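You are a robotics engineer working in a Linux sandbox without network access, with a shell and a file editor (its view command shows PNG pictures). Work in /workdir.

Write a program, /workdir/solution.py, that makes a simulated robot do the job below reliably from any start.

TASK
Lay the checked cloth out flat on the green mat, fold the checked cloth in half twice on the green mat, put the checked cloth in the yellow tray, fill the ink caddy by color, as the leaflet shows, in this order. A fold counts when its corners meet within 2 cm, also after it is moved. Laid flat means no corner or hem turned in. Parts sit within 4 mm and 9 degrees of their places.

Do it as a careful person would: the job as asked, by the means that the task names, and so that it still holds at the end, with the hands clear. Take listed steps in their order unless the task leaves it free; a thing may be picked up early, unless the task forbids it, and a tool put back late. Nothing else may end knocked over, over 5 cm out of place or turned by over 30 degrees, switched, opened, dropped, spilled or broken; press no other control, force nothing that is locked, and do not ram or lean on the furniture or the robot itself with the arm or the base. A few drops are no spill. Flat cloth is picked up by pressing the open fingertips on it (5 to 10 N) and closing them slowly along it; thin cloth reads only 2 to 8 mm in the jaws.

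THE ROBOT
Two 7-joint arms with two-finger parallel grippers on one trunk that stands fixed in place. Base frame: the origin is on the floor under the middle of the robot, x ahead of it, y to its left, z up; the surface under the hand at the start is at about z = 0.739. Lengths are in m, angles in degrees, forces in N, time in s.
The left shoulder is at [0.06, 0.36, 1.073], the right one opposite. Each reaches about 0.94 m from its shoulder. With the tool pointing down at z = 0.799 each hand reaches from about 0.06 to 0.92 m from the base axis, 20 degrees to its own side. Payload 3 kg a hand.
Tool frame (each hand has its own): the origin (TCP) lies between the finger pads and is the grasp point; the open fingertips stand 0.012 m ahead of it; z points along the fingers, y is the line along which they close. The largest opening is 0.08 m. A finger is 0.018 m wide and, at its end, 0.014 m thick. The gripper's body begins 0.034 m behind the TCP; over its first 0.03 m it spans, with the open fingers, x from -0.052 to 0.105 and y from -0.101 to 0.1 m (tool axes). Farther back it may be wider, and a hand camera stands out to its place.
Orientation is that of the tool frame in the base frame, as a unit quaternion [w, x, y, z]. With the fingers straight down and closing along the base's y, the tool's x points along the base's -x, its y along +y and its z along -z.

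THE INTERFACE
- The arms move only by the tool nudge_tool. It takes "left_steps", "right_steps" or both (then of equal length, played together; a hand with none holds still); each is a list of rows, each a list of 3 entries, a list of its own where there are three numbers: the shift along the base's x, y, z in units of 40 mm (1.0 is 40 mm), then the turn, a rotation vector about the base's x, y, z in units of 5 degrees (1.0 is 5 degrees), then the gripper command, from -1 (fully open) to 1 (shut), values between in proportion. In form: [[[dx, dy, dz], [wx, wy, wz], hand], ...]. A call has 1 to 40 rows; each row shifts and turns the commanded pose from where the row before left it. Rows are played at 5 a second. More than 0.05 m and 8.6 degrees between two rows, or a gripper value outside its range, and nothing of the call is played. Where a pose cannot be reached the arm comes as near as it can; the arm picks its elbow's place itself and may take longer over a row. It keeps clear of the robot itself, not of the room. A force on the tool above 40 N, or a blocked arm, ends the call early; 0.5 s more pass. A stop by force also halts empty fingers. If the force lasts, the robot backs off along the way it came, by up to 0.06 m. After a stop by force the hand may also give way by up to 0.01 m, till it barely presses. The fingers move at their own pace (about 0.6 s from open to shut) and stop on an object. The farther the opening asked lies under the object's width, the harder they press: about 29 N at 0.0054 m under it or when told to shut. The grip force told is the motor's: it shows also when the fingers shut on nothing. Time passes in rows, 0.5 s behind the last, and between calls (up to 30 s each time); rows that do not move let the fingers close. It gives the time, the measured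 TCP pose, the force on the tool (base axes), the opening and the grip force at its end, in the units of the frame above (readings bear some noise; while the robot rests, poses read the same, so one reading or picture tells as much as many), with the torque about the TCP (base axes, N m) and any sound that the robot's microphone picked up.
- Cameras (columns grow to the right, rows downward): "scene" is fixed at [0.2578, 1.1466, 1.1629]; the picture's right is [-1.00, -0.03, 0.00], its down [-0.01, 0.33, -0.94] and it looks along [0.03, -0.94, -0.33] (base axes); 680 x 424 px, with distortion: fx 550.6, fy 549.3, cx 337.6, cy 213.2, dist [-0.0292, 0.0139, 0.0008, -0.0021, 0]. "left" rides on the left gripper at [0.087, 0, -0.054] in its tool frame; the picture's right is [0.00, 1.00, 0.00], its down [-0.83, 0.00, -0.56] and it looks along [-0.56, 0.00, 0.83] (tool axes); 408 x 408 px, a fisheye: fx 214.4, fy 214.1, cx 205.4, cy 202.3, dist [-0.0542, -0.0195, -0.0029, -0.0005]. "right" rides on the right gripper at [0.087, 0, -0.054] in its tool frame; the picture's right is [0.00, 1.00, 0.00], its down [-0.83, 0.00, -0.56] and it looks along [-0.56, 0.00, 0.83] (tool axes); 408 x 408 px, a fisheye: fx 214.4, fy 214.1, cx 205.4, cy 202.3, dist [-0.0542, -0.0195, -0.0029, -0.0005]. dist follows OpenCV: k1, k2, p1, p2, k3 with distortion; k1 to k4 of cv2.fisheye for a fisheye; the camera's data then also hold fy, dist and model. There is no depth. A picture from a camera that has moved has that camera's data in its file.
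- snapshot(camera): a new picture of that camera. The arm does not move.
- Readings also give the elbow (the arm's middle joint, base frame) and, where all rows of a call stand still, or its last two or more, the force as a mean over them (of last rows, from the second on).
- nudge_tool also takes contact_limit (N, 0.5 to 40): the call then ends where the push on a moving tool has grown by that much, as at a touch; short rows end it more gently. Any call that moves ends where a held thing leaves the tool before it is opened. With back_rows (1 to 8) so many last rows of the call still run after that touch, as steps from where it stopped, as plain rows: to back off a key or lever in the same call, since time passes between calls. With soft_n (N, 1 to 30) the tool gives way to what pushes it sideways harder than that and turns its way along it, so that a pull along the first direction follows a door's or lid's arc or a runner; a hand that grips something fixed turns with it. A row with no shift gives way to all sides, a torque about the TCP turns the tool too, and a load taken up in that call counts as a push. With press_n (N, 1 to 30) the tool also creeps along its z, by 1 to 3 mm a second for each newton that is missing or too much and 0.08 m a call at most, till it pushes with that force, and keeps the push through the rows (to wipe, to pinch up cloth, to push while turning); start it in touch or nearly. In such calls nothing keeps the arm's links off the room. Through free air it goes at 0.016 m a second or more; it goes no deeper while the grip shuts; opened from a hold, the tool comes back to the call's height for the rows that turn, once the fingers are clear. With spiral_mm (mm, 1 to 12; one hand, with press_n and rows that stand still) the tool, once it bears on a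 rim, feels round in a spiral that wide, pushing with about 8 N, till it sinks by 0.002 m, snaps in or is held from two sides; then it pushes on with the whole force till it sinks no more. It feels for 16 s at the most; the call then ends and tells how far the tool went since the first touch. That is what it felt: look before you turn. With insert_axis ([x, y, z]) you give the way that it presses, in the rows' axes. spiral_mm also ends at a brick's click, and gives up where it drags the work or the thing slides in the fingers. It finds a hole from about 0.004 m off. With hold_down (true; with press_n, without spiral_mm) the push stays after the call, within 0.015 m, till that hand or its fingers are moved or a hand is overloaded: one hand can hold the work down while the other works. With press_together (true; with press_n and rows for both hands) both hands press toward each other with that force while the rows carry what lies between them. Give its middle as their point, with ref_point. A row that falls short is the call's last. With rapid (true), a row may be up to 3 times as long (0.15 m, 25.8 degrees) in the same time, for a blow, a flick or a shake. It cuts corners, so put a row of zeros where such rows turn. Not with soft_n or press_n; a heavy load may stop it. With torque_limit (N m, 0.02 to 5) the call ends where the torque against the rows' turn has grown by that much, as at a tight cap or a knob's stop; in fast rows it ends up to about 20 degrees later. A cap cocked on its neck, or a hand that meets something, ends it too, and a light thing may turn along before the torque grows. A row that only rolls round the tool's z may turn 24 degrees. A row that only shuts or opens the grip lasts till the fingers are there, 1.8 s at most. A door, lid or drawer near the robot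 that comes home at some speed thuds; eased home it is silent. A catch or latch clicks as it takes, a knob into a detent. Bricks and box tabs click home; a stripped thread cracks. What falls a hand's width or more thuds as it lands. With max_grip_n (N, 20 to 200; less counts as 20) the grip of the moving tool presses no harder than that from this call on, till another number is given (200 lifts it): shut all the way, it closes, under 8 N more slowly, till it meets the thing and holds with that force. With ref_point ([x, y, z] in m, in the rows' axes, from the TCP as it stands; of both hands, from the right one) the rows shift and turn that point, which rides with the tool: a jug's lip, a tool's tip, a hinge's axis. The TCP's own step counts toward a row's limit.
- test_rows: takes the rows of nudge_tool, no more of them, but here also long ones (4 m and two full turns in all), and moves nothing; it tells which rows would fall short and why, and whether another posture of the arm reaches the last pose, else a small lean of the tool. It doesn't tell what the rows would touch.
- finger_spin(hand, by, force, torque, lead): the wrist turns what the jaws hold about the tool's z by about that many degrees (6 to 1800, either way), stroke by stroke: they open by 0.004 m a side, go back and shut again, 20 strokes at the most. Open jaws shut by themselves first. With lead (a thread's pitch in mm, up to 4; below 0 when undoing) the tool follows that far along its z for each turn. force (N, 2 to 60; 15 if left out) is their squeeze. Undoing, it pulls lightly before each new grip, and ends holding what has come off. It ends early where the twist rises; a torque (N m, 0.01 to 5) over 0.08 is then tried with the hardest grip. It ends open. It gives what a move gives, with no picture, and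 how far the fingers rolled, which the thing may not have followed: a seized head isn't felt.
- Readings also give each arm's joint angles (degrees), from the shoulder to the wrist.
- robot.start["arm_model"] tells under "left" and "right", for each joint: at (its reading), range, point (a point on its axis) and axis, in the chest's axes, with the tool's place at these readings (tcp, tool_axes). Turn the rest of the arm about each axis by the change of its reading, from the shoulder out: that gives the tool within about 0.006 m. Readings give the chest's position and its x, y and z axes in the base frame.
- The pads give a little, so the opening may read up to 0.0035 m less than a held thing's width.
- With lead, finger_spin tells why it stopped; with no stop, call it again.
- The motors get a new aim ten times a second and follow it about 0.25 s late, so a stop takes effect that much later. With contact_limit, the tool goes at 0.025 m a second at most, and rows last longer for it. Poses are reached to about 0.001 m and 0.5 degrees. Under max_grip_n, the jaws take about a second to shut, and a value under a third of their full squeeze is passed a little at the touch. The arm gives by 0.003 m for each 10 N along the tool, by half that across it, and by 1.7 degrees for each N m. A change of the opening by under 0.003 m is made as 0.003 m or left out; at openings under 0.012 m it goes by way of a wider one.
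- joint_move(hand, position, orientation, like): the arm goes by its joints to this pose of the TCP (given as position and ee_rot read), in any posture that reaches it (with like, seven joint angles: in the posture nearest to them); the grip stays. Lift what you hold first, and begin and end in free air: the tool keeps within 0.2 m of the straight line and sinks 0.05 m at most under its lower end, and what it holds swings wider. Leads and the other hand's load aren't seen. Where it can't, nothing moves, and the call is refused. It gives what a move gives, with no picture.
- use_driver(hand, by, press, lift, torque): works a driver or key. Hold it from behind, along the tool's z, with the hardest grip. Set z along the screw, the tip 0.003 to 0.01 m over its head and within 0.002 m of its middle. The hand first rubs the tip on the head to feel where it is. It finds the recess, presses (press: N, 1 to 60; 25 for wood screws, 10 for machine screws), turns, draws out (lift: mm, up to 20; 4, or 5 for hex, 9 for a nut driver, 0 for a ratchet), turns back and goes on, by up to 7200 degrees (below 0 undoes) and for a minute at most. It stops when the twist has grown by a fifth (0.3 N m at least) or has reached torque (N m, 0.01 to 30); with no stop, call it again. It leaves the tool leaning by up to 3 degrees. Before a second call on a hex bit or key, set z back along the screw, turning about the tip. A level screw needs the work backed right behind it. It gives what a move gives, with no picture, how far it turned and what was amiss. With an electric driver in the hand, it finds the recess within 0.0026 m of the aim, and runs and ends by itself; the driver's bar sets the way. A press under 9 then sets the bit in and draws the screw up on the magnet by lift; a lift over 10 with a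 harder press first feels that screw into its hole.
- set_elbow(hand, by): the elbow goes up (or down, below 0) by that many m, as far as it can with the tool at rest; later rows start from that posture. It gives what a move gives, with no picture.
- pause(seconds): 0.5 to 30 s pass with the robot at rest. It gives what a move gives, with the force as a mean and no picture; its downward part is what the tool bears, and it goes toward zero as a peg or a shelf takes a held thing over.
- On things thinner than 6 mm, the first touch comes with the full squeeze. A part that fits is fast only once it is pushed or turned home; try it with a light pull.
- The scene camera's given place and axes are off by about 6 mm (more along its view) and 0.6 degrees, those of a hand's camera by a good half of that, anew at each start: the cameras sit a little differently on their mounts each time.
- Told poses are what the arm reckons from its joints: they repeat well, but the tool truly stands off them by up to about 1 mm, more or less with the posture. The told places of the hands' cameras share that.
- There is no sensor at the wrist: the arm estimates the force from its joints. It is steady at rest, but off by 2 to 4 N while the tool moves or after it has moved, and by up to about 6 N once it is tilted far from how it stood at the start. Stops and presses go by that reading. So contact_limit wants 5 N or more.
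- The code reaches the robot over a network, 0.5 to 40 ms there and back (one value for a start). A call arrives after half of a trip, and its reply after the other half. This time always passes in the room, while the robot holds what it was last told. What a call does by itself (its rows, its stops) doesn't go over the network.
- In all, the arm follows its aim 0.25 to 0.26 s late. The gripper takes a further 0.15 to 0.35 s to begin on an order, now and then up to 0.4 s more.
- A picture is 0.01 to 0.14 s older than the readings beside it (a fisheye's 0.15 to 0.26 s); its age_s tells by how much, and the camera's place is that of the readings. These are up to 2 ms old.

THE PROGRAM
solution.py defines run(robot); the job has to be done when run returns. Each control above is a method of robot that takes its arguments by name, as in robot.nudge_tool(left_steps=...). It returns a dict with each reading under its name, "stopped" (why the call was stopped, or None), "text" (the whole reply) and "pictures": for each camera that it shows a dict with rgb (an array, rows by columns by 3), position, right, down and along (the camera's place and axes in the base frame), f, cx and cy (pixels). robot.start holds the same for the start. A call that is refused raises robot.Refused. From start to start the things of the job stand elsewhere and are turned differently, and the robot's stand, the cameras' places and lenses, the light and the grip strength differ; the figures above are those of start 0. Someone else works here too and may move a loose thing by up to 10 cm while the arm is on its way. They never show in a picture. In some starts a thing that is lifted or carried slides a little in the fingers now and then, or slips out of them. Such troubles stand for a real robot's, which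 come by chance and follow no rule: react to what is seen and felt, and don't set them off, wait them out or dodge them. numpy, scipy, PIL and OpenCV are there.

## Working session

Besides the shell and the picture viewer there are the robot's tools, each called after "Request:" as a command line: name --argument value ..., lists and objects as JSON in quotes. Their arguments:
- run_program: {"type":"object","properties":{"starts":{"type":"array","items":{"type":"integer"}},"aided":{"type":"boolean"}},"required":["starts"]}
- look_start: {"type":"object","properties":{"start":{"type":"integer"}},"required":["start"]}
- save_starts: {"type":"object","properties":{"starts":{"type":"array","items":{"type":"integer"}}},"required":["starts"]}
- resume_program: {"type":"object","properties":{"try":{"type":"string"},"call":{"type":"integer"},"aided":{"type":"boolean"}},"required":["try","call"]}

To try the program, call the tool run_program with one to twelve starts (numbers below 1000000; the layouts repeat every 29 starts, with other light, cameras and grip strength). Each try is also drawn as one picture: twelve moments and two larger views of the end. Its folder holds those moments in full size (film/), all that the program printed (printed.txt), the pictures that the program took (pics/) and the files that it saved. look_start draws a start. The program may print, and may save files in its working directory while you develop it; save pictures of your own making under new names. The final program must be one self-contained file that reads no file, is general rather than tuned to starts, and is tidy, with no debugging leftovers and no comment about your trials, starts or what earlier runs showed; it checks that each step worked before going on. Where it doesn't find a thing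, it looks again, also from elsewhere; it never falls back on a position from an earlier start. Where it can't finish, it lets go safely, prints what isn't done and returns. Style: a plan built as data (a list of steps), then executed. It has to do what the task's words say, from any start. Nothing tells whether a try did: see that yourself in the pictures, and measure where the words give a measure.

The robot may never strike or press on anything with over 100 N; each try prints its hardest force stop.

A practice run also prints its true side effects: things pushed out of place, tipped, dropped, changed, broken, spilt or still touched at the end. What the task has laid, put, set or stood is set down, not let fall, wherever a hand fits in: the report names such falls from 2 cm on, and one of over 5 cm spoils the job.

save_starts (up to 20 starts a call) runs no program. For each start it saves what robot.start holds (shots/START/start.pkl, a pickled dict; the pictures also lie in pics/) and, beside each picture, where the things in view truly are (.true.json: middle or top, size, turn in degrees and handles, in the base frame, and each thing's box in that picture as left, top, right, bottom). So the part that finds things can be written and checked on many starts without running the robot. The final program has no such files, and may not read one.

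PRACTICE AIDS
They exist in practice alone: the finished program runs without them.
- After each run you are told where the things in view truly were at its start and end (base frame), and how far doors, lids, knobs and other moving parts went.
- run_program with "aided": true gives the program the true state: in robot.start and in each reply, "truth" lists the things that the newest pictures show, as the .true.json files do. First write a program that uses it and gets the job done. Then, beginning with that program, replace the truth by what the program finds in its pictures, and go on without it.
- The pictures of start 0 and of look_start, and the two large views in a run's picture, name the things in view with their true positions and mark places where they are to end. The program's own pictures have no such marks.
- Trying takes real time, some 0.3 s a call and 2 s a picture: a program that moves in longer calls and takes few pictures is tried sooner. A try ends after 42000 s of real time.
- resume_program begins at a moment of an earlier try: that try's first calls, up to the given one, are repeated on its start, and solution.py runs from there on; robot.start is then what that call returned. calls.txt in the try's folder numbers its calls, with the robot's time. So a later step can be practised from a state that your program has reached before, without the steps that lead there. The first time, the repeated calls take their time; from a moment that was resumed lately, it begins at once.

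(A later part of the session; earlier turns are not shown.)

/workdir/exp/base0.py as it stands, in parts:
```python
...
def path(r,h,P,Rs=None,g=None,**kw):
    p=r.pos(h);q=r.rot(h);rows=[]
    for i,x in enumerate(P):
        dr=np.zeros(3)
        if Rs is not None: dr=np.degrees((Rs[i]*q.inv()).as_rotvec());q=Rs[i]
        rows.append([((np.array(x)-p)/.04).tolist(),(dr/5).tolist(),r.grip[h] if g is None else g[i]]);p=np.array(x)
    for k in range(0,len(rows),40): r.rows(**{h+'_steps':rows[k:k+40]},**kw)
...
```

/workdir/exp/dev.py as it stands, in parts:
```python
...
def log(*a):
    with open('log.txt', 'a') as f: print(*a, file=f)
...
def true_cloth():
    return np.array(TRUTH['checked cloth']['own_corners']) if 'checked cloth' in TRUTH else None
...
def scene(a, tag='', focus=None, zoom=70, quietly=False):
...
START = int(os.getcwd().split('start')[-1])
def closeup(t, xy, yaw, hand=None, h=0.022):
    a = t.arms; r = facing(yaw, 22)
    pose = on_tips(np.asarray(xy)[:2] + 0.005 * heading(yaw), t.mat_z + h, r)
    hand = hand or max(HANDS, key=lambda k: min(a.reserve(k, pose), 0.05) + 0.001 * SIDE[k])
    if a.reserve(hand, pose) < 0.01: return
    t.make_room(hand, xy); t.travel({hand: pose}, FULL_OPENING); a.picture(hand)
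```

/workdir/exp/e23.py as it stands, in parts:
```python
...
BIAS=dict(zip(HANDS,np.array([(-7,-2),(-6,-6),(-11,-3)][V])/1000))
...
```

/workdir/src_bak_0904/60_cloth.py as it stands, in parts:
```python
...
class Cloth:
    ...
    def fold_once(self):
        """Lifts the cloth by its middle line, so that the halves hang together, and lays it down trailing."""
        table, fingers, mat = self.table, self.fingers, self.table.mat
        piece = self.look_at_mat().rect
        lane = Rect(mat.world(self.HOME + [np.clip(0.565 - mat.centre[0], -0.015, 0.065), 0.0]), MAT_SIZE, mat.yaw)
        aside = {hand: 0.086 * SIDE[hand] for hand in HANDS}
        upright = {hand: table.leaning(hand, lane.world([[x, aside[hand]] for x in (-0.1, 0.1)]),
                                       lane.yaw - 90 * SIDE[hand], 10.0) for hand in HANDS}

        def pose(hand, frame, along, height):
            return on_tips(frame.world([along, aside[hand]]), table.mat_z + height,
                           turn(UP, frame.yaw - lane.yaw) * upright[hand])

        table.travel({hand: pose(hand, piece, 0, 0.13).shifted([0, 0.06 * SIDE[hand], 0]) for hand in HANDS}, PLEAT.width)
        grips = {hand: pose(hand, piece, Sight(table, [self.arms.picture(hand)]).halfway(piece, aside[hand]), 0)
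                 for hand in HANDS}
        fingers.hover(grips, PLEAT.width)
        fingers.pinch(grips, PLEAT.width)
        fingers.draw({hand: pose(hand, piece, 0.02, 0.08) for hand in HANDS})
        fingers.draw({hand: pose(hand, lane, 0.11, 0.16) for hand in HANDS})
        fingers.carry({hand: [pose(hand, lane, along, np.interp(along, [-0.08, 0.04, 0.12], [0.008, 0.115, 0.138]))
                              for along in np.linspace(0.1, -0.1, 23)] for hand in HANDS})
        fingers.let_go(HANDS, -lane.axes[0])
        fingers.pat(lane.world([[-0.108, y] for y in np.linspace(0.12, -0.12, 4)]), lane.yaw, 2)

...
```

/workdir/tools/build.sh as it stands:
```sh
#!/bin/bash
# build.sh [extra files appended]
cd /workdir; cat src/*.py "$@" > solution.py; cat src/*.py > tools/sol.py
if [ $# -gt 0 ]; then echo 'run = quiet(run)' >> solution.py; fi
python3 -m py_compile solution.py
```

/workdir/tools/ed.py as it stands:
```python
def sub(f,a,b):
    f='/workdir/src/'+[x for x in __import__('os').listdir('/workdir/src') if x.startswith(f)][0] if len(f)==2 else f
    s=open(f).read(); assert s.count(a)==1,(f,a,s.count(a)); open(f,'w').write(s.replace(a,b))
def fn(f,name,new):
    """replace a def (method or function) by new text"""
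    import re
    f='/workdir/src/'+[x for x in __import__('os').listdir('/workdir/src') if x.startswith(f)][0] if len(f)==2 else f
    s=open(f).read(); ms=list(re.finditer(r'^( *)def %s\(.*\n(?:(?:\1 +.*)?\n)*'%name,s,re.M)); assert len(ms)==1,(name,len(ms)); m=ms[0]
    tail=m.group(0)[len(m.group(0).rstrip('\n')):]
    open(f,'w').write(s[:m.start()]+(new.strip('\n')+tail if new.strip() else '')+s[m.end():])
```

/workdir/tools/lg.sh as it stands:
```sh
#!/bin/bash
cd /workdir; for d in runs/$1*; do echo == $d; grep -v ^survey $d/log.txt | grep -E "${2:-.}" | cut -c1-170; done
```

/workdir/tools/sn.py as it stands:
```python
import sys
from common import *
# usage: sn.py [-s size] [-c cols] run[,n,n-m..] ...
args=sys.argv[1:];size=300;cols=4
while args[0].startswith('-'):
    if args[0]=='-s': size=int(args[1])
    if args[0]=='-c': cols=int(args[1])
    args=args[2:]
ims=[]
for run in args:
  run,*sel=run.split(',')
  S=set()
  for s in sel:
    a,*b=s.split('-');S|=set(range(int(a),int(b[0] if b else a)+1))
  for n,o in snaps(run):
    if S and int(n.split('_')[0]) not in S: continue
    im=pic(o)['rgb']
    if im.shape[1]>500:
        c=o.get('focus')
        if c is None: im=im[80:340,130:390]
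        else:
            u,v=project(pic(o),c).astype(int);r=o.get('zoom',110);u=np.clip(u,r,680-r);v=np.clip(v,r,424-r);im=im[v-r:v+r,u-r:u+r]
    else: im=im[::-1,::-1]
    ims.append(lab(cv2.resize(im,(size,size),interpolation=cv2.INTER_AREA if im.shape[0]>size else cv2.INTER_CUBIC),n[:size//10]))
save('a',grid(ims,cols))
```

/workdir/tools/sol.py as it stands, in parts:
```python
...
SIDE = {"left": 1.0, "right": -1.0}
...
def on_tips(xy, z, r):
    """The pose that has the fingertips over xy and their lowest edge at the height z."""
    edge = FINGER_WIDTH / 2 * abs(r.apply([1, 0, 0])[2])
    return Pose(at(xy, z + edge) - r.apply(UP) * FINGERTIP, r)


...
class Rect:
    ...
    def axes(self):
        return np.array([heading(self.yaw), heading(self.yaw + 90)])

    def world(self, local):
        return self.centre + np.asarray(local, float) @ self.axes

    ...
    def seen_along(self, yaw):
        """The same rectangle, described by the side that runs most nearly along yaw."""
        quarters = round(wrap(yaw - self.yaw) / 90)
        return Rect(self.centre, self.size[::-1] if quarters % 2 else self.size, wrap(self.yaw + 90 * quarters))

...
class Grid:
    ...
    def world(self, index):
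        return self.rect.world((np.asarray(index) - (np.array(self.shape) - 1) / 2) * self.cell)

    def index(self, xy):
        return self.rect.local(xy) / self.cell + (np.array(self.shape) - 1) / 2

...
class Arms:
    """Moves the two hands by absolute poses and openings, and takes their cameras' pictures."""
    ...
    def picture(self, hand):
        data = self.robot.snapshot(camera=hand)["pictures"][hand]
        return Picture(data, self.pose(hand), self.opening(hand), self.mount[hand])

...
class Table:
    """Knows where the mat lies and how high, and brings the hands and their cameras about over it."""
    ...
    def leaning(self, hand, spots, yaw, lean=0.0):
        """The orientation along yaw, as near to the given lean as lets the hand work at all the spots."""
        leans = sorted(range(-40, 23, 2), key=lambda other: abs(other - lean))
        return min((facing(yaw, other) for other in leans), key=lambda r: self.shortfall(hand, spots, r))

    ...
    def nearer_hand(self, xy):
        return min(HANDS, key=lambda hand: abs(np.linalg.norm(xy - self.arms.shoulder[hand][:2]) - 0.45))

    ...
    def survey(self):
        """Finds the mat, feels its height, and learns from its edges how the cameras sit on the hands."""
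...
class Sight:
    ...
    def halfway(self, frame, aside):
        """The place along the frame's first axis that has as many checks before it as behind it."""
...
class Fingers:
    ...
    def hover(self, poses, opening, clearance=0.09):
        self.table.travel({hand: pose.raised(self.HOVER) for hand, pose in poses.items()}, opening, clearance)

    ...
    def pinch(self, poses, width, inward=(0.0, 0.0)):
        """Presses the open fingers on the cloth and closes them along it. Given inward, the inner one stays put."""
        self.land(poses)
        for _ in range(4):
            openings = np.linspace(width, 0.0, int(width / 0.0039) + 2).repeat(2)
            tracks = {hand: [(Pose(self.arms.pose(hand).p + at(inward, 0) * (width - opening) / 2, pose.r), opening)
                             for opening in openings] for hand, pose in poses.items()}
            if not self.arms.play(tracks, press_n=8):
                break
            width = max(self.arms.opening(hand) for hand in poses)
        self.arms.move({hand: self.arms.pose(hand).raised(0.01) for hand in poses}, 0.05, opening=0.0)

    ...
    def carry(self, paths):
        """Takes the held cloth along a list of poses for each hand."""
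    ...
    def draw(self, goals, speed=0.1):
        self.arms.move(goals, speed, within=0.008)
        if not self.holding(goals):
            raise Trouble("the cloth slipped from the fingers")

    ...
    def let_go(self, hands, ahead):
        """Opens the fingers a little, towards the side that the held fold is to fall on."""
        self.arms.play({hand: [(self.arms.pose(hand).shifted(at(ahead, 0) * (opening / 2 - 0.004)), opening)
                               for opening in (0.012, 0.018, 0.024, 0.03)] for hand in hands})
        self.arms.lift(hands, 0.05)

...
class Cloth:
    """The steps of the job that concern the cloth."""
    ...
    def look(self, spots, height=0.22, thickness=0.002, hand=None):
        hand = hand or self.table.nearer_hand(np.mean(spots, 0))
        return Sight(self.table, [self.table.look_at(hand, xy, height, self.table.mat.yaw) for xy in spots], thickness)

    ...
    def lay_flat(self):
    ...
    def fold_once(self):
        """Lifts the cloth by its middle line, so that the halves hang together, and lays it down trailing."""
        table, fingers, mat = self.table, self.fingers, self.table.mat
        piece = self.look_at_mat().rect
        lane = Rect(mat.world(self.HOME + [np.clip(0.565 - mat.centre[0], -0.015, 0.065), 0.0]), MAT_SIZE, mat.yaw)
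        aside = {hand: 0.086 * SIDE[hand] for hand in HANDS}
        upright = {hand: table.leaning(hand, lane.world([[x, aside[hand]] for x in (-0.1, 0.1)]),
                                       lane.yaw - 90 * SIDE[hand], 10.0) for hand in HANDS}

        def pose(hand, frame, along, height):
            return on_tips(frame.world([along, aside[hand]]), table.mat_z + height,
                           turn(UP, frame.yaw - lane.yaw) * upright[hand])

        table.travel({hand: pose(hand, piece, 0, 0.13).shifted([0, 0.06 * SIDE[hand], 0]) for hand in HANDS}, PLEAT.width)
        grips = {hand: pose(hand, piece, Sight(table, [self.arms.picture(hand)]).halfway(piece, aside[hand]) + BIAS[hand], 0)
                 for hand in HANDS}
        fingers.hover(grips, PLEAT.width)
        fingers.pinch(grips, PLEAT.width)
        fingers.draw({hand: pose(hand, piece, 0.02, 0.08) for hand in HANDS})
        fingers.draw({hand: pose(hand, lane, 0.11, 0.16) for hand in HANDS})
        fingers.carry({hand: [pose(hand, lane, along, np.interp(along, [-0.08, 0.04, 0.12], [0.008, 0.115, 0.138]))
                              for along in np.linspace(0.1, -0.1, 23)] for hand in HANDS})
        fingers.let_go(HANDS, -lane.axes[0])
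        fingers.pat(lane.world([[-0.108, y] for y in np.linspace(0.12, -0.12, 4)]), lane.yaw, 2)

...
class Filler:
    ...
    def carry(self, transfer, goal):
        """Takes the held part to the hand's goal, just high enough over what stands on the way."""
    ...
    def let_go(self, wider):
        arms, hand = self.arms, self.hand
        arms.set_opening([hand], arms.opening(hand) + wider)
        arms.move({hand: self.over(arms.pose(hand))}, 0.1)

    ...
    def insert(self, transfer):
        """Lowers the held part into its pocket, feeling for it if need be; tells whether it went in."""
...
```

View /workdir/v/a.png

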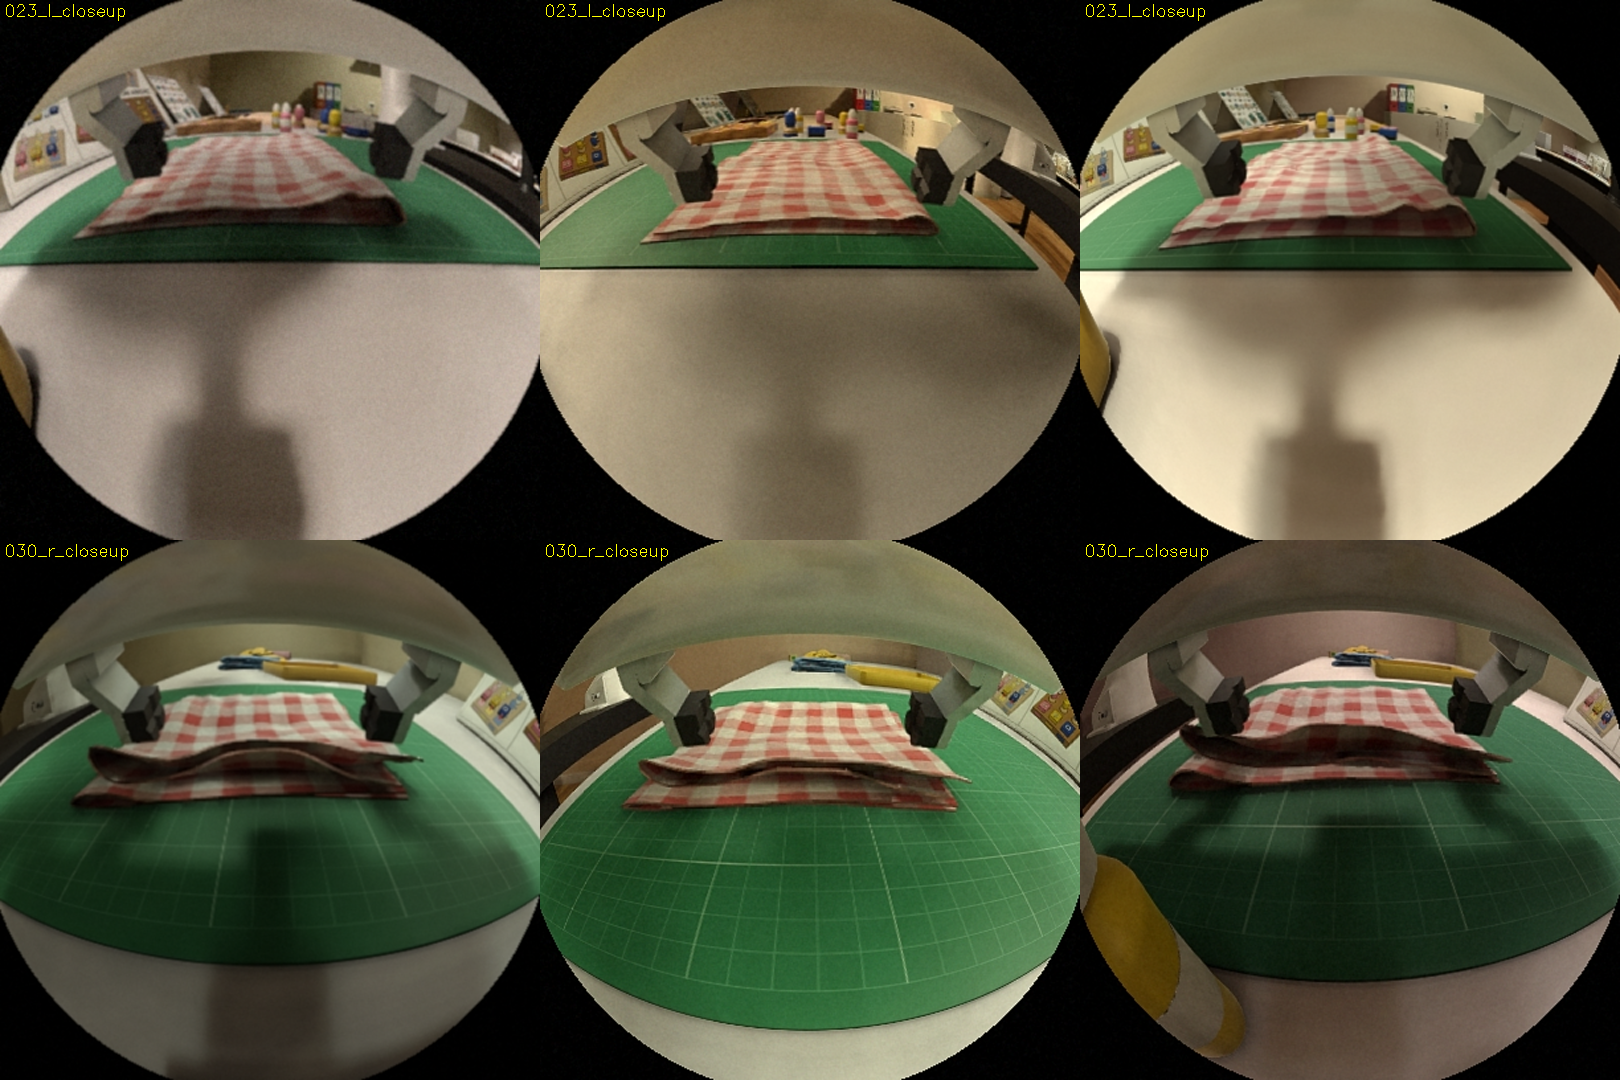

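```bash
cd /workdir && ls -tr exp/*.py | tr '\n' ' '; ls *.md *.txt 2>/dev/null; for f in exp/e1[5-9].py exp/e2[0-9].py; do echo "--- $f"; head -c 420 $f; echo; done | cut -c1-200 | head -120
```

```text
exp/e1.py exp/e2.py exp/e3.py exp/e5.py exp/e4.py exp/e6.py exp/e7.py exp/e8.py exp/e9.py exp/base0.py exp/e10.py exp/e11.py exp/e13.py exp/e12.py exp/e14.py exp/e15.py exp/lib1.py exp/e16.py exp/e17.py exp/e18.py exp/e19.py exp/e20.py exp/e26.py exp/e27.py exp/e21.py exp/e22.py exp/e24.py exp/e25.py exp/e30.py exp/devp.py exp/e32.py exp/e33.py exp/e31.py exp/e34.py exp/e35.py exp/e36.py exp/e40.py exp/dev.py exp/e23.py --- exp/e15.py
def run(robot):
    k=variant();a,t=setup(robot);h='left'
    c=scene(a,'start',zoom=50);m=c[:,:2].mean(0)
    e=np.array([0.503,0.108]);u=np.array([0,1.]);U=at(u,0);w=0.032
    grab(t,{h:(e,u,0)},w,tilt=4)
    scene(a,'grabbed');a.picture(h)
    p=a.pose(h);L=0.155-w
    a.move({h:p.shifted(UP*0.15)},0.1);scene(a,'hang');a.picture(h);log(a.opening(h))
    tray=Rect(np.array([0.581,0.479]),np.array([0.189,0.189]),11.
--- exp/e16.py
def run(robot):
    k=variant();a,t=setup(robot);h='left'
    c=scene(a,'start');t.make_room(h,c[1])
    pat(t,h,c[1,:2]+[-0.006,0.012]);c=scene(a,'pat1')
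    pat(t,h,c[0,:2]+[-0.006,-0.012]);c=scene(a,'pat0')
    rub(t,h,c[1,:2]+[-0.03,0.03],[-0.012,0]);c=scene(a,'push1')
    rub(t,h,c[0,:2]+[-0.03,-0.03],[0.012,0]);c=scene(a,'pull0')
    rub(t,h,c[0,:2]+[-0.03,-0.03],[-0.012,0],height=0.002);c=scene(a,'push0 light'
--- exp/e17.py
def run(robot):
    k=variant();a,t=setup(robot)
    side,w,gap,zend,short=[(0.065,0.044,-0.004,0.008,0.056)][k]
    c=scene(a,'start')[:,:2]
    R=Rect.around(c).seen_along(0);u=R.axes[0];U=at(u,0);log(R)
    t.travel({h:Pose(at(R.world([-0.12,SIDE[h]*0.2]),t.z+0.15),facing(R.yaw-90*SIDE[h])) for h in HANDS})
    grab(t,{h:(R.world([-R.size[0]/2,SIDE[h]*(R.size[1]/2-side)]),u,R.yaw-90*SIDE[h]) for h in HANDS},w,tilt
--- exp/e18.py
def run(robot):
    k=variant();a,t=setup(robot);h='left'
    c=scene(a,'start');t.make_room(h,c[1])
    for d in ([-0.006,-0.055],[-0.006,-0.225],[-0.006,-0.14],[-0.004,-0.006],[-0.008,-0.28]):
        pat(t,h,c[0,:2]+d,f=6,hover=0.03);scene(a,'pat')
    for y in (0.235,0.17,0.11,0.05,-0.015):
        pat(t,h,[0.452,y],f=6,hover=0.03);c=scene(a,'crease')
    a.lift([h],0.08);a.picture(h)
    xo=min(c[:,0]);e=np.arra
--- exp/e19.py
def run(robot):
    a,t=setup(robot);h='left'
    scene(a,'start');c=np.array(TRUTH['checked cloth']['centre'])
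    t.look_at(h,c[:2],0.24)
    log('CHECKPOINT',a.state['clock'])
    top=TRUTH['checked cloth']['top_z']
    P=Pose(at(c,t.z+FINGERTIP+0.008),facing(a.bearing(h,c)))
    t.travel({h:P},0.05,clearance=0.13)
    a.set_opening([h],0);log(a.opening(h));a.picture(h)
    a.lift([h],0.1);scene(a,'lift')
    m=t.
--- exp/e20.py
def run(robot):
    a=Arms(robot);t=Table(a);t.survey();c=Cloth(t);log('call',_CALLS)
    c.lay_flat();c.look_at_mat()

--- exp/e21.py
START=int(os.getcwd().split('start')[-1])
GRIP_YAW=90 if START<29 else -45
def run(robot):
    a=Arms(robot);t=Table(a);t.survey();c=Cloth(t);log('call',_CALLS)
    c.is_flat=lambda s:s.area>0.085
    c.lay_flat();c.fold_once();c.fold_again();c.stow()

--- exp/e22.py
V=variant()
def run(robot):
    a=Arms(robot);t=Table(a);t.survey();c=Cloth(t);f=c.fingers;mat=t.mat;log('V',V)
    hand=t.nearer_hand(mat.world([0.1,0.17]))
    tray=c.find_tray(hand).seen_along(mat.yaw+90)
    sight=c.look([mat.world(c.HOME+[0.0,-0.03])],0.22,0.006,hand)
    if V==0:
        a.state=robot.pause(seconds=1);Sight(t,[a.picture(hand)],0.006)
    packet=sight.rect.seen_along(mat.yaw+90);floor=t.z+TRAY_F
--- exp/e23.py
ASIDE=0.01
HEM=0.056
V={0:0,1:0,2:0, 5:1,8:1,9:1, 10:2,11:2,12:2}[START]
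BIAS=dict(zip(HANDS,np.array([(-7,-2),(-6,-6),(-11,-3)][V])/1000))
def run(robot):
    a=Arms(robot);t=Table(a);t.survey();c=Cloth(t);log('pat BIAS',BIAS)
    c.lay_flat();c.fold_once()
    closeup(t,true_cloth()[0]-[0.09,0,0],t.mat.yaw-90)
    c.fold_again()
    closeup(t,true_cloth()[0]-[0.07,0,0],t.mat.yaw+90)
    c.stow()

--- exp/e24.py
V=variant()
def scoop(f,hand,edge,inward,r,width,outside,rolls,pics=True,press=8):
    a=f.arms
    pose=f.at_edge(edge,inward,r,Bite(width,outside,rolls(width),0))
    f.hover({hand:pose},width);f.land({hand:pose})
    ax=np.cross(at(inward,0),UP);w=width
    for nxt in ((width-0.012,width-0.024,0.016,0.0) if pics else (0.0,)):
        p=a.pose(hand);tr=[]
        for o in np.linspace(w,nxt,int((w-nxt)/0.0039)+1).re
--- exp/e25.py
def rep(a,tag): scene(a,tag,quietly=True);log(tag,fold_report(),TRUTH['yellow tray'].get('centre'),mm(TR.local(true_cloth()[1])))
def run(robot):
    global TR
    a=Arms(robot);t=Table(a);t.survey();c=Cloth(t);f=c.fingers;mat=t.mat;h='left'
    a.picture(h);y=TRUTH['yellow tray'];TR=tray=Rect(np.array(y['top'][:2]),np.full(2,0.195),wrap(y['yaw'],90));floor=t.z+TRAY_FLOOR
    rep(a,'begin')
    r=facing(tray.yaw)
   
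--- exp/e26.py
def run(robot):
    a=Arms(robot);t=Table(a);t.survey();c=Cloth(t);f=c.fingers;h='left'
    t.make_room(h,t.mat.centre-[0,0.1])
    V=[(0.044,45,8,0),(0.044,-45,8,0),(0.044,0,8,1),(0.044,0,8,2),(0.07,45,10,0),(0.07,-45,10,0),(0.07,0,10,1),(0.07,0,10,2),(0.044,0,14,2),(0.044,0,8,0),(0.03,0,10,0),(0.056,45,10,1),(0.056,-45,10,1)
    G=[(x,y) for x in (-0.1,0.03,-0.035,0.1)
--- exp/e27.py
def run(robot):
    a=Arms(robot);t=Table(a);t.survey();c=Cloth(t);f=c.fingers;h='left'
    t.make_room(h,t.mat.centre-[0,0.1])
    J=lambda:[int(x) for x in a.state[h+'_joint angles']]
    A,B,C=[0.3178,0.0855],[0.36,0.15],[0.40,0.25]
    for xy,lean,el in ((C,0,0),(A,-15,0),(B,-15,0),(B,-28,0),(A,15,0),(B,15,0),(B,0,0),(B,0,1.30),(A,0,1.30),(B,0,1.26),(A,0,1.26),(B,0,1.22),(A,0,1.22)):
        r=facing(-30,lean);w=
```

```bash
cd /workdir && python3 - <<'E'
import sys; sys.path.insert(0,'tools')
from ed import *
sub('60','.halfway(piece, aside[hand]) + BIAS[hand], 0)','.halfway(piece, aside[hand]), 0)')
sub('60','0.086 * SIDE[hand]','GRIP * SIDE[hand]')
sub('60','press_n=8):','press_n=PRESS):')
E
cat > exp/e41.py <<'E'
GRIP={0:0.123,1:0.123,2:0.123,5:0.135,8:0.135,9:0.135}[START]
PRESS=8
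VS=[(0.044,8,0),(0.044,18,0),(0.075,8,0),(0.044,4,0),(0.044,8,-0.055),(0.075,16,0)]
def run(robot):
    global PRESS
    a=Arms(robot);t=Table(a);t.survey();c=Cloth(t);f=c.fingers;mat=t.mat;log('pat GRIP',GRIP)
    c.lay_flat();c.fold_once()
    closeup(t,true_cloth()[0]-[0.09,0,0],t.mat.yaw-90)
    k=[0,1,2,5,8,9].index(START)
    w,PRESS,x=VS[k];log('pat V',VS[k])
    sight = c.look(mat.world(c.HOME + [[0.0, -0.12], [0.0, 0.12]]), 0.22, 0.004)
    piece = sight.rect.seen_along(mat.yaw - 90);h=t.nearer_hand(piece.centre)
    mid=sight.halfway(piece,0.0);r=t.leaning(h,[piece.centre],piece.yaw+90)
    P=lambda al,z:on_tips(piece.world([al,x]),t.mat_z+z,r)
    f.hover({h:P(mid,0)},w);f.pinch({h:P(mid,0.001)},w);a.picture(h)
    f.draw({h:P(mid,0.06)});scene(a,'lift');a.picture(h)
    f.draw({h:P(mid+0.06,0.17)});scene(a,'hang',zoom=90);a.picture(h)
    f.carry({h:[P(al+0.0,np.interp(al,[-0.08,0.04,0.12],[0.008,0.115,0.138])) for al in np.linspace(0.1,-0.1,23)]})
    f.let_go([h],-piece.axes[0])
E
tools/build.sh exp/dev.py exp/e41.py
```

```text
(no output)
```

Request:
run_program --starts '[0,1,2,5,8,9]' --aided true

```text
start 0: the program ran to its end; ended at 200 s after 116 calls; force stops 0; side effects: ink cloth is still touched; picture: runs/079_start0/film.png
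truly, at the start (base frame, m): checked cloth middle [0.328, 0.424, 0.734], its own corners [[0.221, 0.569, 0.667], [0.217, 0.268, 0.691], [0.48, 0.283, 0.742], [0.459, 0.585, 0.74]], 89% lying open; green mat top [0.433, 0.11, 0.741], turned -91.0 degrees; yellow tray top [0.581, 0.479, 0.743], turned -79.0 degrees; pink ink cube middle [0.265, -0.217, 0.75], turned -97.0 degrees; pink dauber middle [0.362, -0.264, 0.765], turned -29.0 degrees; pink ink refill middle [0.402, -0.15, 0.769], turned -87.0 degrees; yellow ink cube middle [0.3, -0.275, 0.75], turned 171.0 degrees; yellow dauber middle [0.316, -0.115, 0.765], turned -15.0 degrees; yellow ink refill middle [0.414, -0.245, 0.769], turned -78.0 degrees; blue ink cube middle [0.259, -0.155, 0.75], turned 32.0 degrees; blue dauber middle [0.318, -0.182, 0.765], turned -92.0 degrees; blue ink refill middle [0.356, -0.317, 0.769], turned -41.0 degrees; ink caddy leaflet middle [0.772, -0.036, 0.872], turned -104.0 degrees; oak ink caddy middle [0.526, -0.216, 0.75], turned -91.0 degrees; yellow tray middle [0.581, 0.479, 0.753], turned -79.0 degrees
truly, at the end (base frame, m): checked cloth middle [0.437, 0.088, 0.823], its own corners [[0.432, 0.254, 0.742], [0.416, -0.041, 0.742], [0.518, 0.073, 0.781], [0.527, 0.096, 0.777]], 21% lying open; green mat top [0.433, 0.11, 0.741], turned -91.0 degrees; yellow tray top [0.581, 0.479, 0.743], turned -79.0 degrees; pink ink cube middle [0.265, -0.217, 0.75], turned -97.0 degrees; pink dauber middle [0.362, -0.264, 0.765], turned -29.0 degrees; pink ink refill middle [0.402, -0.15, 0.769], turned -87.0 degrees; yellow ink cube middle [0.3, -0.275, 0.75], turned 171.0 degrees; yellow dauber middle [0.316, -0.115, 0.765], turned -15.0 degrees; yellow ink refill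 middle [0.414, -0.245, 0.769], turned -78.0 degrees; blue ink cube middle [0.259, -0.155, 0.75], turned 32.0 degrees; blue dauber middle [0.318, -0.182, 0.765], turned -92.0 degrees; blue ink refill middle [0.356, -0.317, 0.769], turned -41.0 degrees; oak ink caddy middle [0.526, -0.216, 0.75], turned -91.0 degrees; ink caddy leaflet middle [0.772, -0.036, 0.872], turned -104.0 degrees; blue album page middle [0.563, -0.612, 0.744], turned -92.0 degrees
CRASH Refused('row 1 steps farther than a row can; nothing moved') [('_pl', 1773), ('play', 339), ('call', 68), ('_answer', 54)]

start 1: the program ran to its end; ended at 171 s after 109 calls; force stops 0; side effects: ink cloth is still touched; picture: runs/079_start1/film.png
truly, at the start (base frame, m): checked cloth middle [0.368, 0.483, 0.728], its own corners [[0.255, 0.632, 0.669], [0.271, 0.331, 0.674], [0.52, 0.344, 0.736], [0.498, 0.645, 0.734]], 88% lying open; green mat top [0.493, 0.154, 0.735], turned -87.0 degrees; yellow tray top [0.636, 0.489, 0.737], turned -98.0 degrees; pink ink cube middle [0.346, -0.169, 0.744], turned 147.0 degrees; pink dauber middle [0.404, -0.158, 0.759], turned 121.0 degrees; pink ink refill middle [0.467, -0.12, 0.763], turned -83.0 degrees; yellow ink cube middle [0.329, -0.251, 0.744], turned -7.0 degrees; yellow dauber middle [0.39, -0.102, 0.759], turned -155.0 degrees; yellow ink refill middle [0.459, -0.168, 0.763], turned -171.0 degrees; blue ink cube middle [0.455, -0.219, 0.744], turned 49.0 degrees; blue dauber middle [0.397, -0.262, 0.759], turned -72.0 degrees; blue ink refill middle [0.464, -0.279, 0.763], turned -136.0 degrees; yellow tray middle [0.636, 0.489, 0.747], turned -98.0 degrees; oak ink caddy middle [0.605, -0.166, 0.744], turned -87.0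 degrees; folded blue baby t-shirt middle [0.462, 0.747, 0.762]
truly, at the end (base frame, m): checked cloth middle [0.504, 0.124, 0.811], its own corners [[0.449, 0.231, 0.736], [0.511, 0.036, 0.736], [0.574, 0.117, 0.769], [0.585, 0.132, 0.765]], 21% lying open; yellow tray top [0.636, 0.489, 0.737], turned -98.0 degrees; pink ink cube middle [0.346, -0.169, 0.744], turned 147.0 degrees; pink dauber middle [0.404, -0.158, 0.759], turned 121.0 degrees; pink ink refill middle [0.467, -0.12, 0.763], turned -83.0 degrees; yellow ink cube middle [0.329, -0.251, 0.744], turned -7.0 degrees; yellow dauber middle [0.39, -0.102, 0.759], turned -155.0 degrees; yellow ink refill middle [0.459, -0.168, 0.763], turned -171.0 degrees; blue ink cube middle [0.455, -0.219, 0.744], turned 49.0 degrees; blue dauber middle [0.397, -0.262, 0.759], turned -72.0 degrees; blue ink refill middle [0.464, -0.279, 0.763], turned -136.0 degrees; ink caddy leaflet middle [0.83, 0.009, 0.866], turned -85.0 degrees; oak ink caddy middle [0.605, -0.166, 0.744], turned -87.0 degrees; yellow tray middle [0.636, 0.489, 0.747], turned -98.0 degrees; blue album page middle [0.667, -0.559, 0.738], turned -88.0 degrees
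CRASH Refused('row 1 steps farther than a row can; nothing moved') [('_pl', 1773), ('play', 339), ('call', 68), ('_answer', 54)]

start 2: the program ran to its end; ended at 185 s after 114 calls; force stops 0; side effects: ink cloth is still touched; picture: runs/079_start2/film.png
truly, at the start (base frame, m): checked cloth middle [0.51, 0.307, 0.736], its own corners [[0.386, 0.465, 0.695], [0.42, 0.168, 0.667], [0.654, 0.159, 0.744], [0.639, 0.458, 0.761]], 86% lying open; green mat top [0.653, 0.005, 0.743], turned -84.0 degrees; yellow tray top [0.749, 0.385, 0.745], turned -82.0 degrees; pink ink cube middle [0.603, -0.45, 0.751], turned 2.0 degrees; pink dauber middle [0.613, -0.398, 0.767], turned -86.0 degrees; pink ink refill middle [0.542, -0.25, 0.771], turned 33.0 degrees; yellow ink cube middle [0.528, -0.401, 0.751], turned -85.0 degrees; yellow dauber middle [0.556, -0.331, 0.767], turned 116.0 degrees; yellow ink refill middle [0.657, -0.344, 0.771], turned 4.0 degrees; blue ink cube middle [0.61, -0.257, 0.751], turned 98.0 degrees; blue dauber middle [0.659, -0.257, 0.767], turned -86.0 degrees; blue ink refill middle [0.683, -0.407, 0.771], turned -60.0 degrees; yellow tray middle [0.749, 0.385, 0.755], turned -82.0 degrees; oak ink caddy middle [0.786, -0.307, 0.752], turned -84.0 degrees
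truly, at the end (base frame, m): checked cloth middle [0.59, -0.034, 0.862], its own corners [[0.648, -0.016, 0.768], [0.647, -0.067, 0.792], [0.653, -0.072, 0.793], [0.646, -0.012, 0.782]], 10% lying open; green mat top [0.653, 0.005, 0.743], turned -84.0 degrees; yellow tray top [0.749, 0.385, 0.745], turned -82.0 degrees; pink ink cube middle [0.603, -0.45, 0.751], turned 2.0 degrees; pink dauber middle [0.613, -0.398, 0.767], turned -86.0 degrees; pink ink refill middle [0.542, -0.25, 0.771], turned 33.0 degrees; yellow ink cube middle [0.528, -0.401, 0.751], turned -85.0 degrees; yellow dauber middle [0.556, -0.331, 0.767], turned 116.0 degrees; yellow ink refill middle [0.657, -0.344, 0.771], turned 4.0 degrees; blue ink cube middle [0.61, -0.257, 0.751], turned 98.0 degrees; blue dauber middle [0.659, -0.257, 0.767], turned -86.0 degrees; blue ink refill middle [0.683, -0.407, 0.771], turned -60.0 degrees; oak ink caddy middle [0.786, -0.307, 0.752], turned -84.0 degrees; ink caddy leaflet middle [0.969, 0.036, 0.873], turned -89.0 degrees
CRASH Refused('row 1 steps farther than a row can; nothing moved') [('_pl', 1773), ('play', 339), ('call', 68), ('_answer', 54)]

start 5: the program ran to its end; ended at 194 s after 113 calls; force stops 0; side effects: ink cloth is still touched; picture: runs/079_start5/film.png
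truly, at the start (base frame, m): checked cloth middle [0.365, 0.325, 0.732], its own corners [[0.281, 0.491, 0.668], [0.256, 0.192, 0.665], [0.488, 0.16, 0.743], [0.519, 0.461, 0.741]], 83% lying open; green mat top [0.449, -0.013, 0.742], turned -96.0 degrees; yellow tray top [0.659, 0.288, 0.744], turned -105.0 degrees; pink ink cube middle [0.335, -0.282, 0.75], turned 35.0 degrees; pink dauber middle [0.379, -0.371, 0.766], turned 0.0 degrees; pink ink refill middle [0.405, -0.255, 0.77], turned 51.0 degrees; yellow ink cube middle [0.23, -0.397, 0.75], turned 109.0 degrees; yellow dauber middle [0.276, -0.313, 0.766], turned -92.0 degrees; yellow ink refill middle [0.304, -0.402, 0.77], turned 77.0 degrees; blue ink cube middle [0.276, -0.242, 0.75], turned -88.0 degrees; blue dauber middle [0.33, -0.348, 0.766], turned 88.0 degrees; blue ink refill middle [0.223, -0.264, 0.77], turned -114.0 degrees; ink caddy leaflet middle [0.771, -0.235, 0.873], turned -90.0 degrees; oak ink caddy middle [0.512, -0.346, 0.751], turned -96.0 degrees; yellow tray middle [0.659, 0.288, 0.754], turned -105.0 degrees
truly, at the end (base frame, m): checked cloth middle [0.465, -0.021, 0.823], its own corners [[0.514, 0.082, 0.743], [0.503, -0.065, 0.743], [0.534, -0.046, 0.748], [0.547, -0.011, 0.807]], 21% lying open; yellow tray top [0.659, 0.288, 0.744], turned -105.0 degrees; pink ink cube middle [0.335, -0.282, 0.75], turned 35.0 degrees; pink dauber middle [0.379, -0.371, 0.766], turned 0.0 degrees; pink ink refill middle [0.405, -0.255, 0.77], turned 51.0 degrees; yellow ink cube middle [0.23, -0.397, 0.75], turned 109.0 degrees; yellow dauber middle [0.276, -0.313, 0.766], turned -92.0 degrees; yellow ink refill middle [0.304, -0.402, 0.77], turned 77.0 degrees; blue ink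 cube middle [0.276, -0.242, 0.75], turned -88.0 degrees; blue dauber middle [0.33, -0.348, 0.766], turned 88.0 degrees; blue ink refill middle [0.223, -0.264, 0.77], turned -114.0 degrees; oak ink caddy middle [0.512, -0.346, 0.751], turned -96.0 degrees; ink caddy leaflet middle [0.771, -0.235, 0.873], turned -90.0 degrees; blue album page middle [0.515, -0.743, 0.745], turned -97.0 degrees; yellow tray middle [0.659, 0.288, 0.754], turned -105.0 degrees; pink album page middle [0.634, -0.756, 0.745], turned -94.0 degrees
CRASH Refused('row 1 steps farther than a row can; nothing moved') [('_pl', 1773), ('play', 339), ('call', 68), ('_answer', 54)]

start 8: the program ran to its end; ended at 175 s after 109 calls; force stops 0; side effects: ink cloth is still touched; picture: runs/079_start8/film.png
truly, at the start (base frame, m): checked cloth middle [0.363, 0.378, 0.737], its own corners [[0.259, 0.538, 0.681], [0.272, 0.236, 0.667], [0.502, 0.226, 0.747], [0.503, 0.529, 0.745]], 84% lying open; green mat top [0.494, 0.043, 0.746], turned -88.0 degrees; yellow tray top [0.642, 0.406, 0.748], turned -98.0 degrees; pink ink cube middle [0.347, -0.26, 0.755], turned -90.0 degrees; pink dauber middle [0.471, -0.352, 0.77], turned -20.0 degrees; pink ink refill middle [0.468, -0.221, 0.774], turned -158.0 degrees; yellow ink cube middle [0.337, -0.377, 0.755], turned -72.0 degrees; yellow dauber middle [0.403, -0.217, 0.77], turned -149.0 degrees; yellow ink refill middle [0.386, -0.36, 0.774], turned -98.0 degrees; blue ink cube middle [0.346, -0.193, 0.755], turned -11.0 degrees; blue dauber middle [0.47, -0.271, 0.77], turned -74.0 degrees; blue ink refill middle [0.56, -0.392, 0.774], turned -82.0 degrees; oak ink caddy middle [0.603, -0.278, 0.755], turned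 -88.0 degrees; ink caddy leaflet middle [0.85, -0.051, 0.877], turned -99.0 degrees; yellow tray middle [0.642, 0.406, 0.758], turned -98.0 degrees
truly, at the end (base frame, m): checked cloth middle [0.469, 0.028, 0.839], its own corners [[0.425, 0.063, 0.747], [0.47, -0.006, 0.747], [0.496, -0.028, 0.747], [0.53, 0.06, 0.755]], 18% lying open; green mat top [0.494, 0.043, 0.746], turned -88.0 degrees; yellow tray top [0.642, 0.406, 0.748], turned -98.0 degrees; pink ink cube middle [0.347, -0.26, 0.755], turned -90.0 degrees; pink dauber middle [0.471, -0.352, 0.77], turned -20.0 degrees; pink ink refill middle [0.468, -0.221, 0.774], turned -158.0 degrees; yellow ink cube middle [0.337, -0.377, 0.755], turned -72.0 degrees; yellow dauber middle [0.403, -0.217, 0.77], turned -149.0 degrees; yellow ink refill middle [0.386, -0.36, 0.774], turned -98.0 degrees; blue ink cube middle [0.346, -0.193, 0.755], turned -11.0 degrees; blue dauber middle [0.47, -0.271, 0.77], turned -74.0 degrees; blue ink refill middle [0.56, -0.392, 0.774], turned -82.0 degrees; oak ink caddy middle [0.603, -0.278, 0.755], turned -88.0 degrees; ink caddy leaflet middle [0.85, -0.051, 0.877], turned -99.0 degrees; blue album page middle [0.662, -0.671, 0.749], turned -89.0 degrees
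CRASH Refused('row 1 steps farther than a row can; nothing moved') [('_pl', 1773), ('play', 339), ('call', 68), ('_answer', 54)]

start 9: the program ran to its end; ended at 181 s after 111 calls; force stops 0; side effects: ink cloth is still touched; picture: runs/079_start9/film.png
truly, at the start (base frame, m): checked cloth middle [0.47, 0.434, 0.748], its own corners [[0.359, 0.582, 0.684], [0.361, 0.284, 0.698], [0.622, 0.301, 0.751], [0.596, 0.592, 0.78]], 84% lying open; green mat top [0.583, 0.126, 0.75], turned -89.0 degrees; yellow tray top [0.675, 0.472, 0.752], turned -92.0 degrees; pink ink cube middle [0.425, -0.186, 0.758], turned -110.0 degrees; pink dauber middle [0.496, -0.255, 0.774], turned -93.0 degrees; pink ink refill middle [0.486, -0.195, 0.778], turned -4.0 degrees; yellow ink cube middle [0.438, -0.264, 0.758], turned 162.0 degrees; yellow dauber middle [0.559, -0.132, 0.774], turned -91.0 degrees; yellow ink refill middle [0.503, -0.094, 0.778], turned 106.0 degrees; blue ink cube middle [0.435, -0.12, 0.758], turned 167.0 degrees; blue dauber middle [0.567, -0.188, 0.774], turned 41.0 degrees; blue ink refill middle [0.551, -0.246, 0.778], turned -86.0 degrees; oak ink caddy middle [0.683, -0.198, 0.759], turned -89.0 degrees; yellow tray middle [0.675, 0.472, 0.762], turned -92.0 degrees; ink caddy leaflet middle [0.921, 0.01, 0.88], turned -100.0 degrees
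truly, at the end (base frame, m): checked cloth middle [0.52, 0.111, 0.879], its own corners [[0.556, 0.127, 0.78], [0.594, 0.087, 0.823], [0.573, 0.089, 0.782], [0.62, 0.125, 0.846]], 12% lying open; green mat top [0.583, 0.126, 0.75], turned -89.0 degrees; yellow tray top [0.675, 0.472, 0.752], turned -92.0 degrees; pink ink cube middle [0.425, -0.186, 0.758], turned -110.0 degrees; pink dauber middle [0.496, -0.255, 0.774], turned -93.0 degrees; pink ink refill middle [0.486, -0.195, 0.778], turned -4.0 degrees; yellow ink cube middle [0.438, -0.264, 0.758], turned 162.0 degrees; yellow dauber middle [0.559, -0.132, 0.774], turned -91.0 degrees; yellow ink refill middle [0.503, -0.094, 0.778], turned 106.0 degrees; blue ink cube middle [0.435, -0.12, 0.758], turned 167.0 degrees; blue dauber middle [0.567, -0.188, 0.774], turned 41.0 degrees; blue ink refill middle [0.551, -0.246, 0.778], turned -86.0 degrees; oak ink caddy middle [0.683, -0.198, 0.759], turned -89.0 degrees; ink caddy leaflet middle [0.921, 0.01, 0.88], turned -100.0 degrees; yellow tray middle [0.675, 0.472, 0.762], turned -92.0 degrees
CRASH Refused('row 1 steps farther than a row can; nothing moved') [('_pl', 1773), ('play', 339), ('call', 68), ('_answer', 54)]
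```

```bash
cd /workdir && tools/lg.sh 079 'pinch|pat|let_go|!!' | cut -c1-110; cd tools; python3 sn.py -s 230 -c 8 079_start{0,1,2,5,8,9},23,26-32
```

```text
== runs/079_start0
pat GRIP 0.123
115 c72 #20 pinch 2.1 2.1 sides [262, 303, 268, 300] top 28 0.91
128 c78 #21 let_go HALF [[5,0,-2],[-8,-3,-1]] top 19 0.53
152 c87 #22 pat HALF [[7,-1,-2],[-7,-3,-1]] top 13 0.52
pat V (0.044, 8, 0)
196 c108 #26 pinch 2.1 HALF [[3,10,-2],[-10,-17,0]] top 38 0.47
== runs/079_start1
pat GRIP 0.123
110 c71 #20 pinch 2.3 2.1 sides [261, 303, 261, 302] top 27 0.9
122 c77 #21 let_go HALF [[7,2,-2],[-5,0,-2]] top 16 0.53
140 c84 #22 pat HALF [[7,1,-2],[-6,0,-2]] top 16 0.51
pat V (0.044, 18, 0)
167 c101 #26 pinch 2.1 HALF [[7,9,-2],[-4,-9,-2]] top 29 0.47
== runs/079_start2
pat GRIP 0.123
116 c74 #20 pinch 2.1 2.1 sides [260, 303, 265, 302] top 29 0.9
127 c80 #21 let_go HALF [[5,1,-1],[-7,0,-1]] top 17 0.53
146 c87 #22 pat HALF [[6,1,-1],[-6,0,-1]] top 14 0.52
pat V (0.075, 8, 0)
181 c106 #26 pinch 3.4 HALF [[8,5,-1],[-5,0,-1]] top 47 0.42
== runs/079_start5
pat GRIP 0.135
123 c74 #20 pinch 2.5 2.5 sides [261, 302, 269, 300] top 21 0.91
135 c80 #21 let_go HALF [[-67,51,0],[26,51,0]] top 24 0.58
155 c87 #22 pat HALF [[-66,54,0],[31,52,0]] top 14 0.58
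pat V (0.044, 4, 0)
190 c105 #26 pinch 2.2 sides [96, 289, 53, 265] top 36 0.54
== runs/079_start8
pat GRIP 0.135
112 c71 #20 pinch 2.2 2.2 sides [262, 303, 269, 302] top 24 0.9
124 c77 #21 let_go HALF [[-68,51,0],[25,51,0]] top 23 0.58
143 c84 #22 pat HALF [[-68,50,0],[27,51,0]] top 14 0.59
pat V (0.044, 8, -0.055)
171 c101 #26 pinch 2.9 sides [90, 293, 57, 297] top 28 0.53
== runs/079_start9
pat GRIP 0.135
115 c72 #20 pinch 2.3 2.3 sides [261, 302, 266, 300] top 30 0.9
127 c78 #21 let_go HALF [[-67,53,0],[26,51,0]] top 23 0.58
145 c85 #22 pat HALF [[-66,56,0],[31,50,0]] top 16 0.58
pat V (0.075, 16, 0)
177 c103 #26 pinch 3.4 HALF [[-59,57,0],[31,50,0]] top 53 0.45
```

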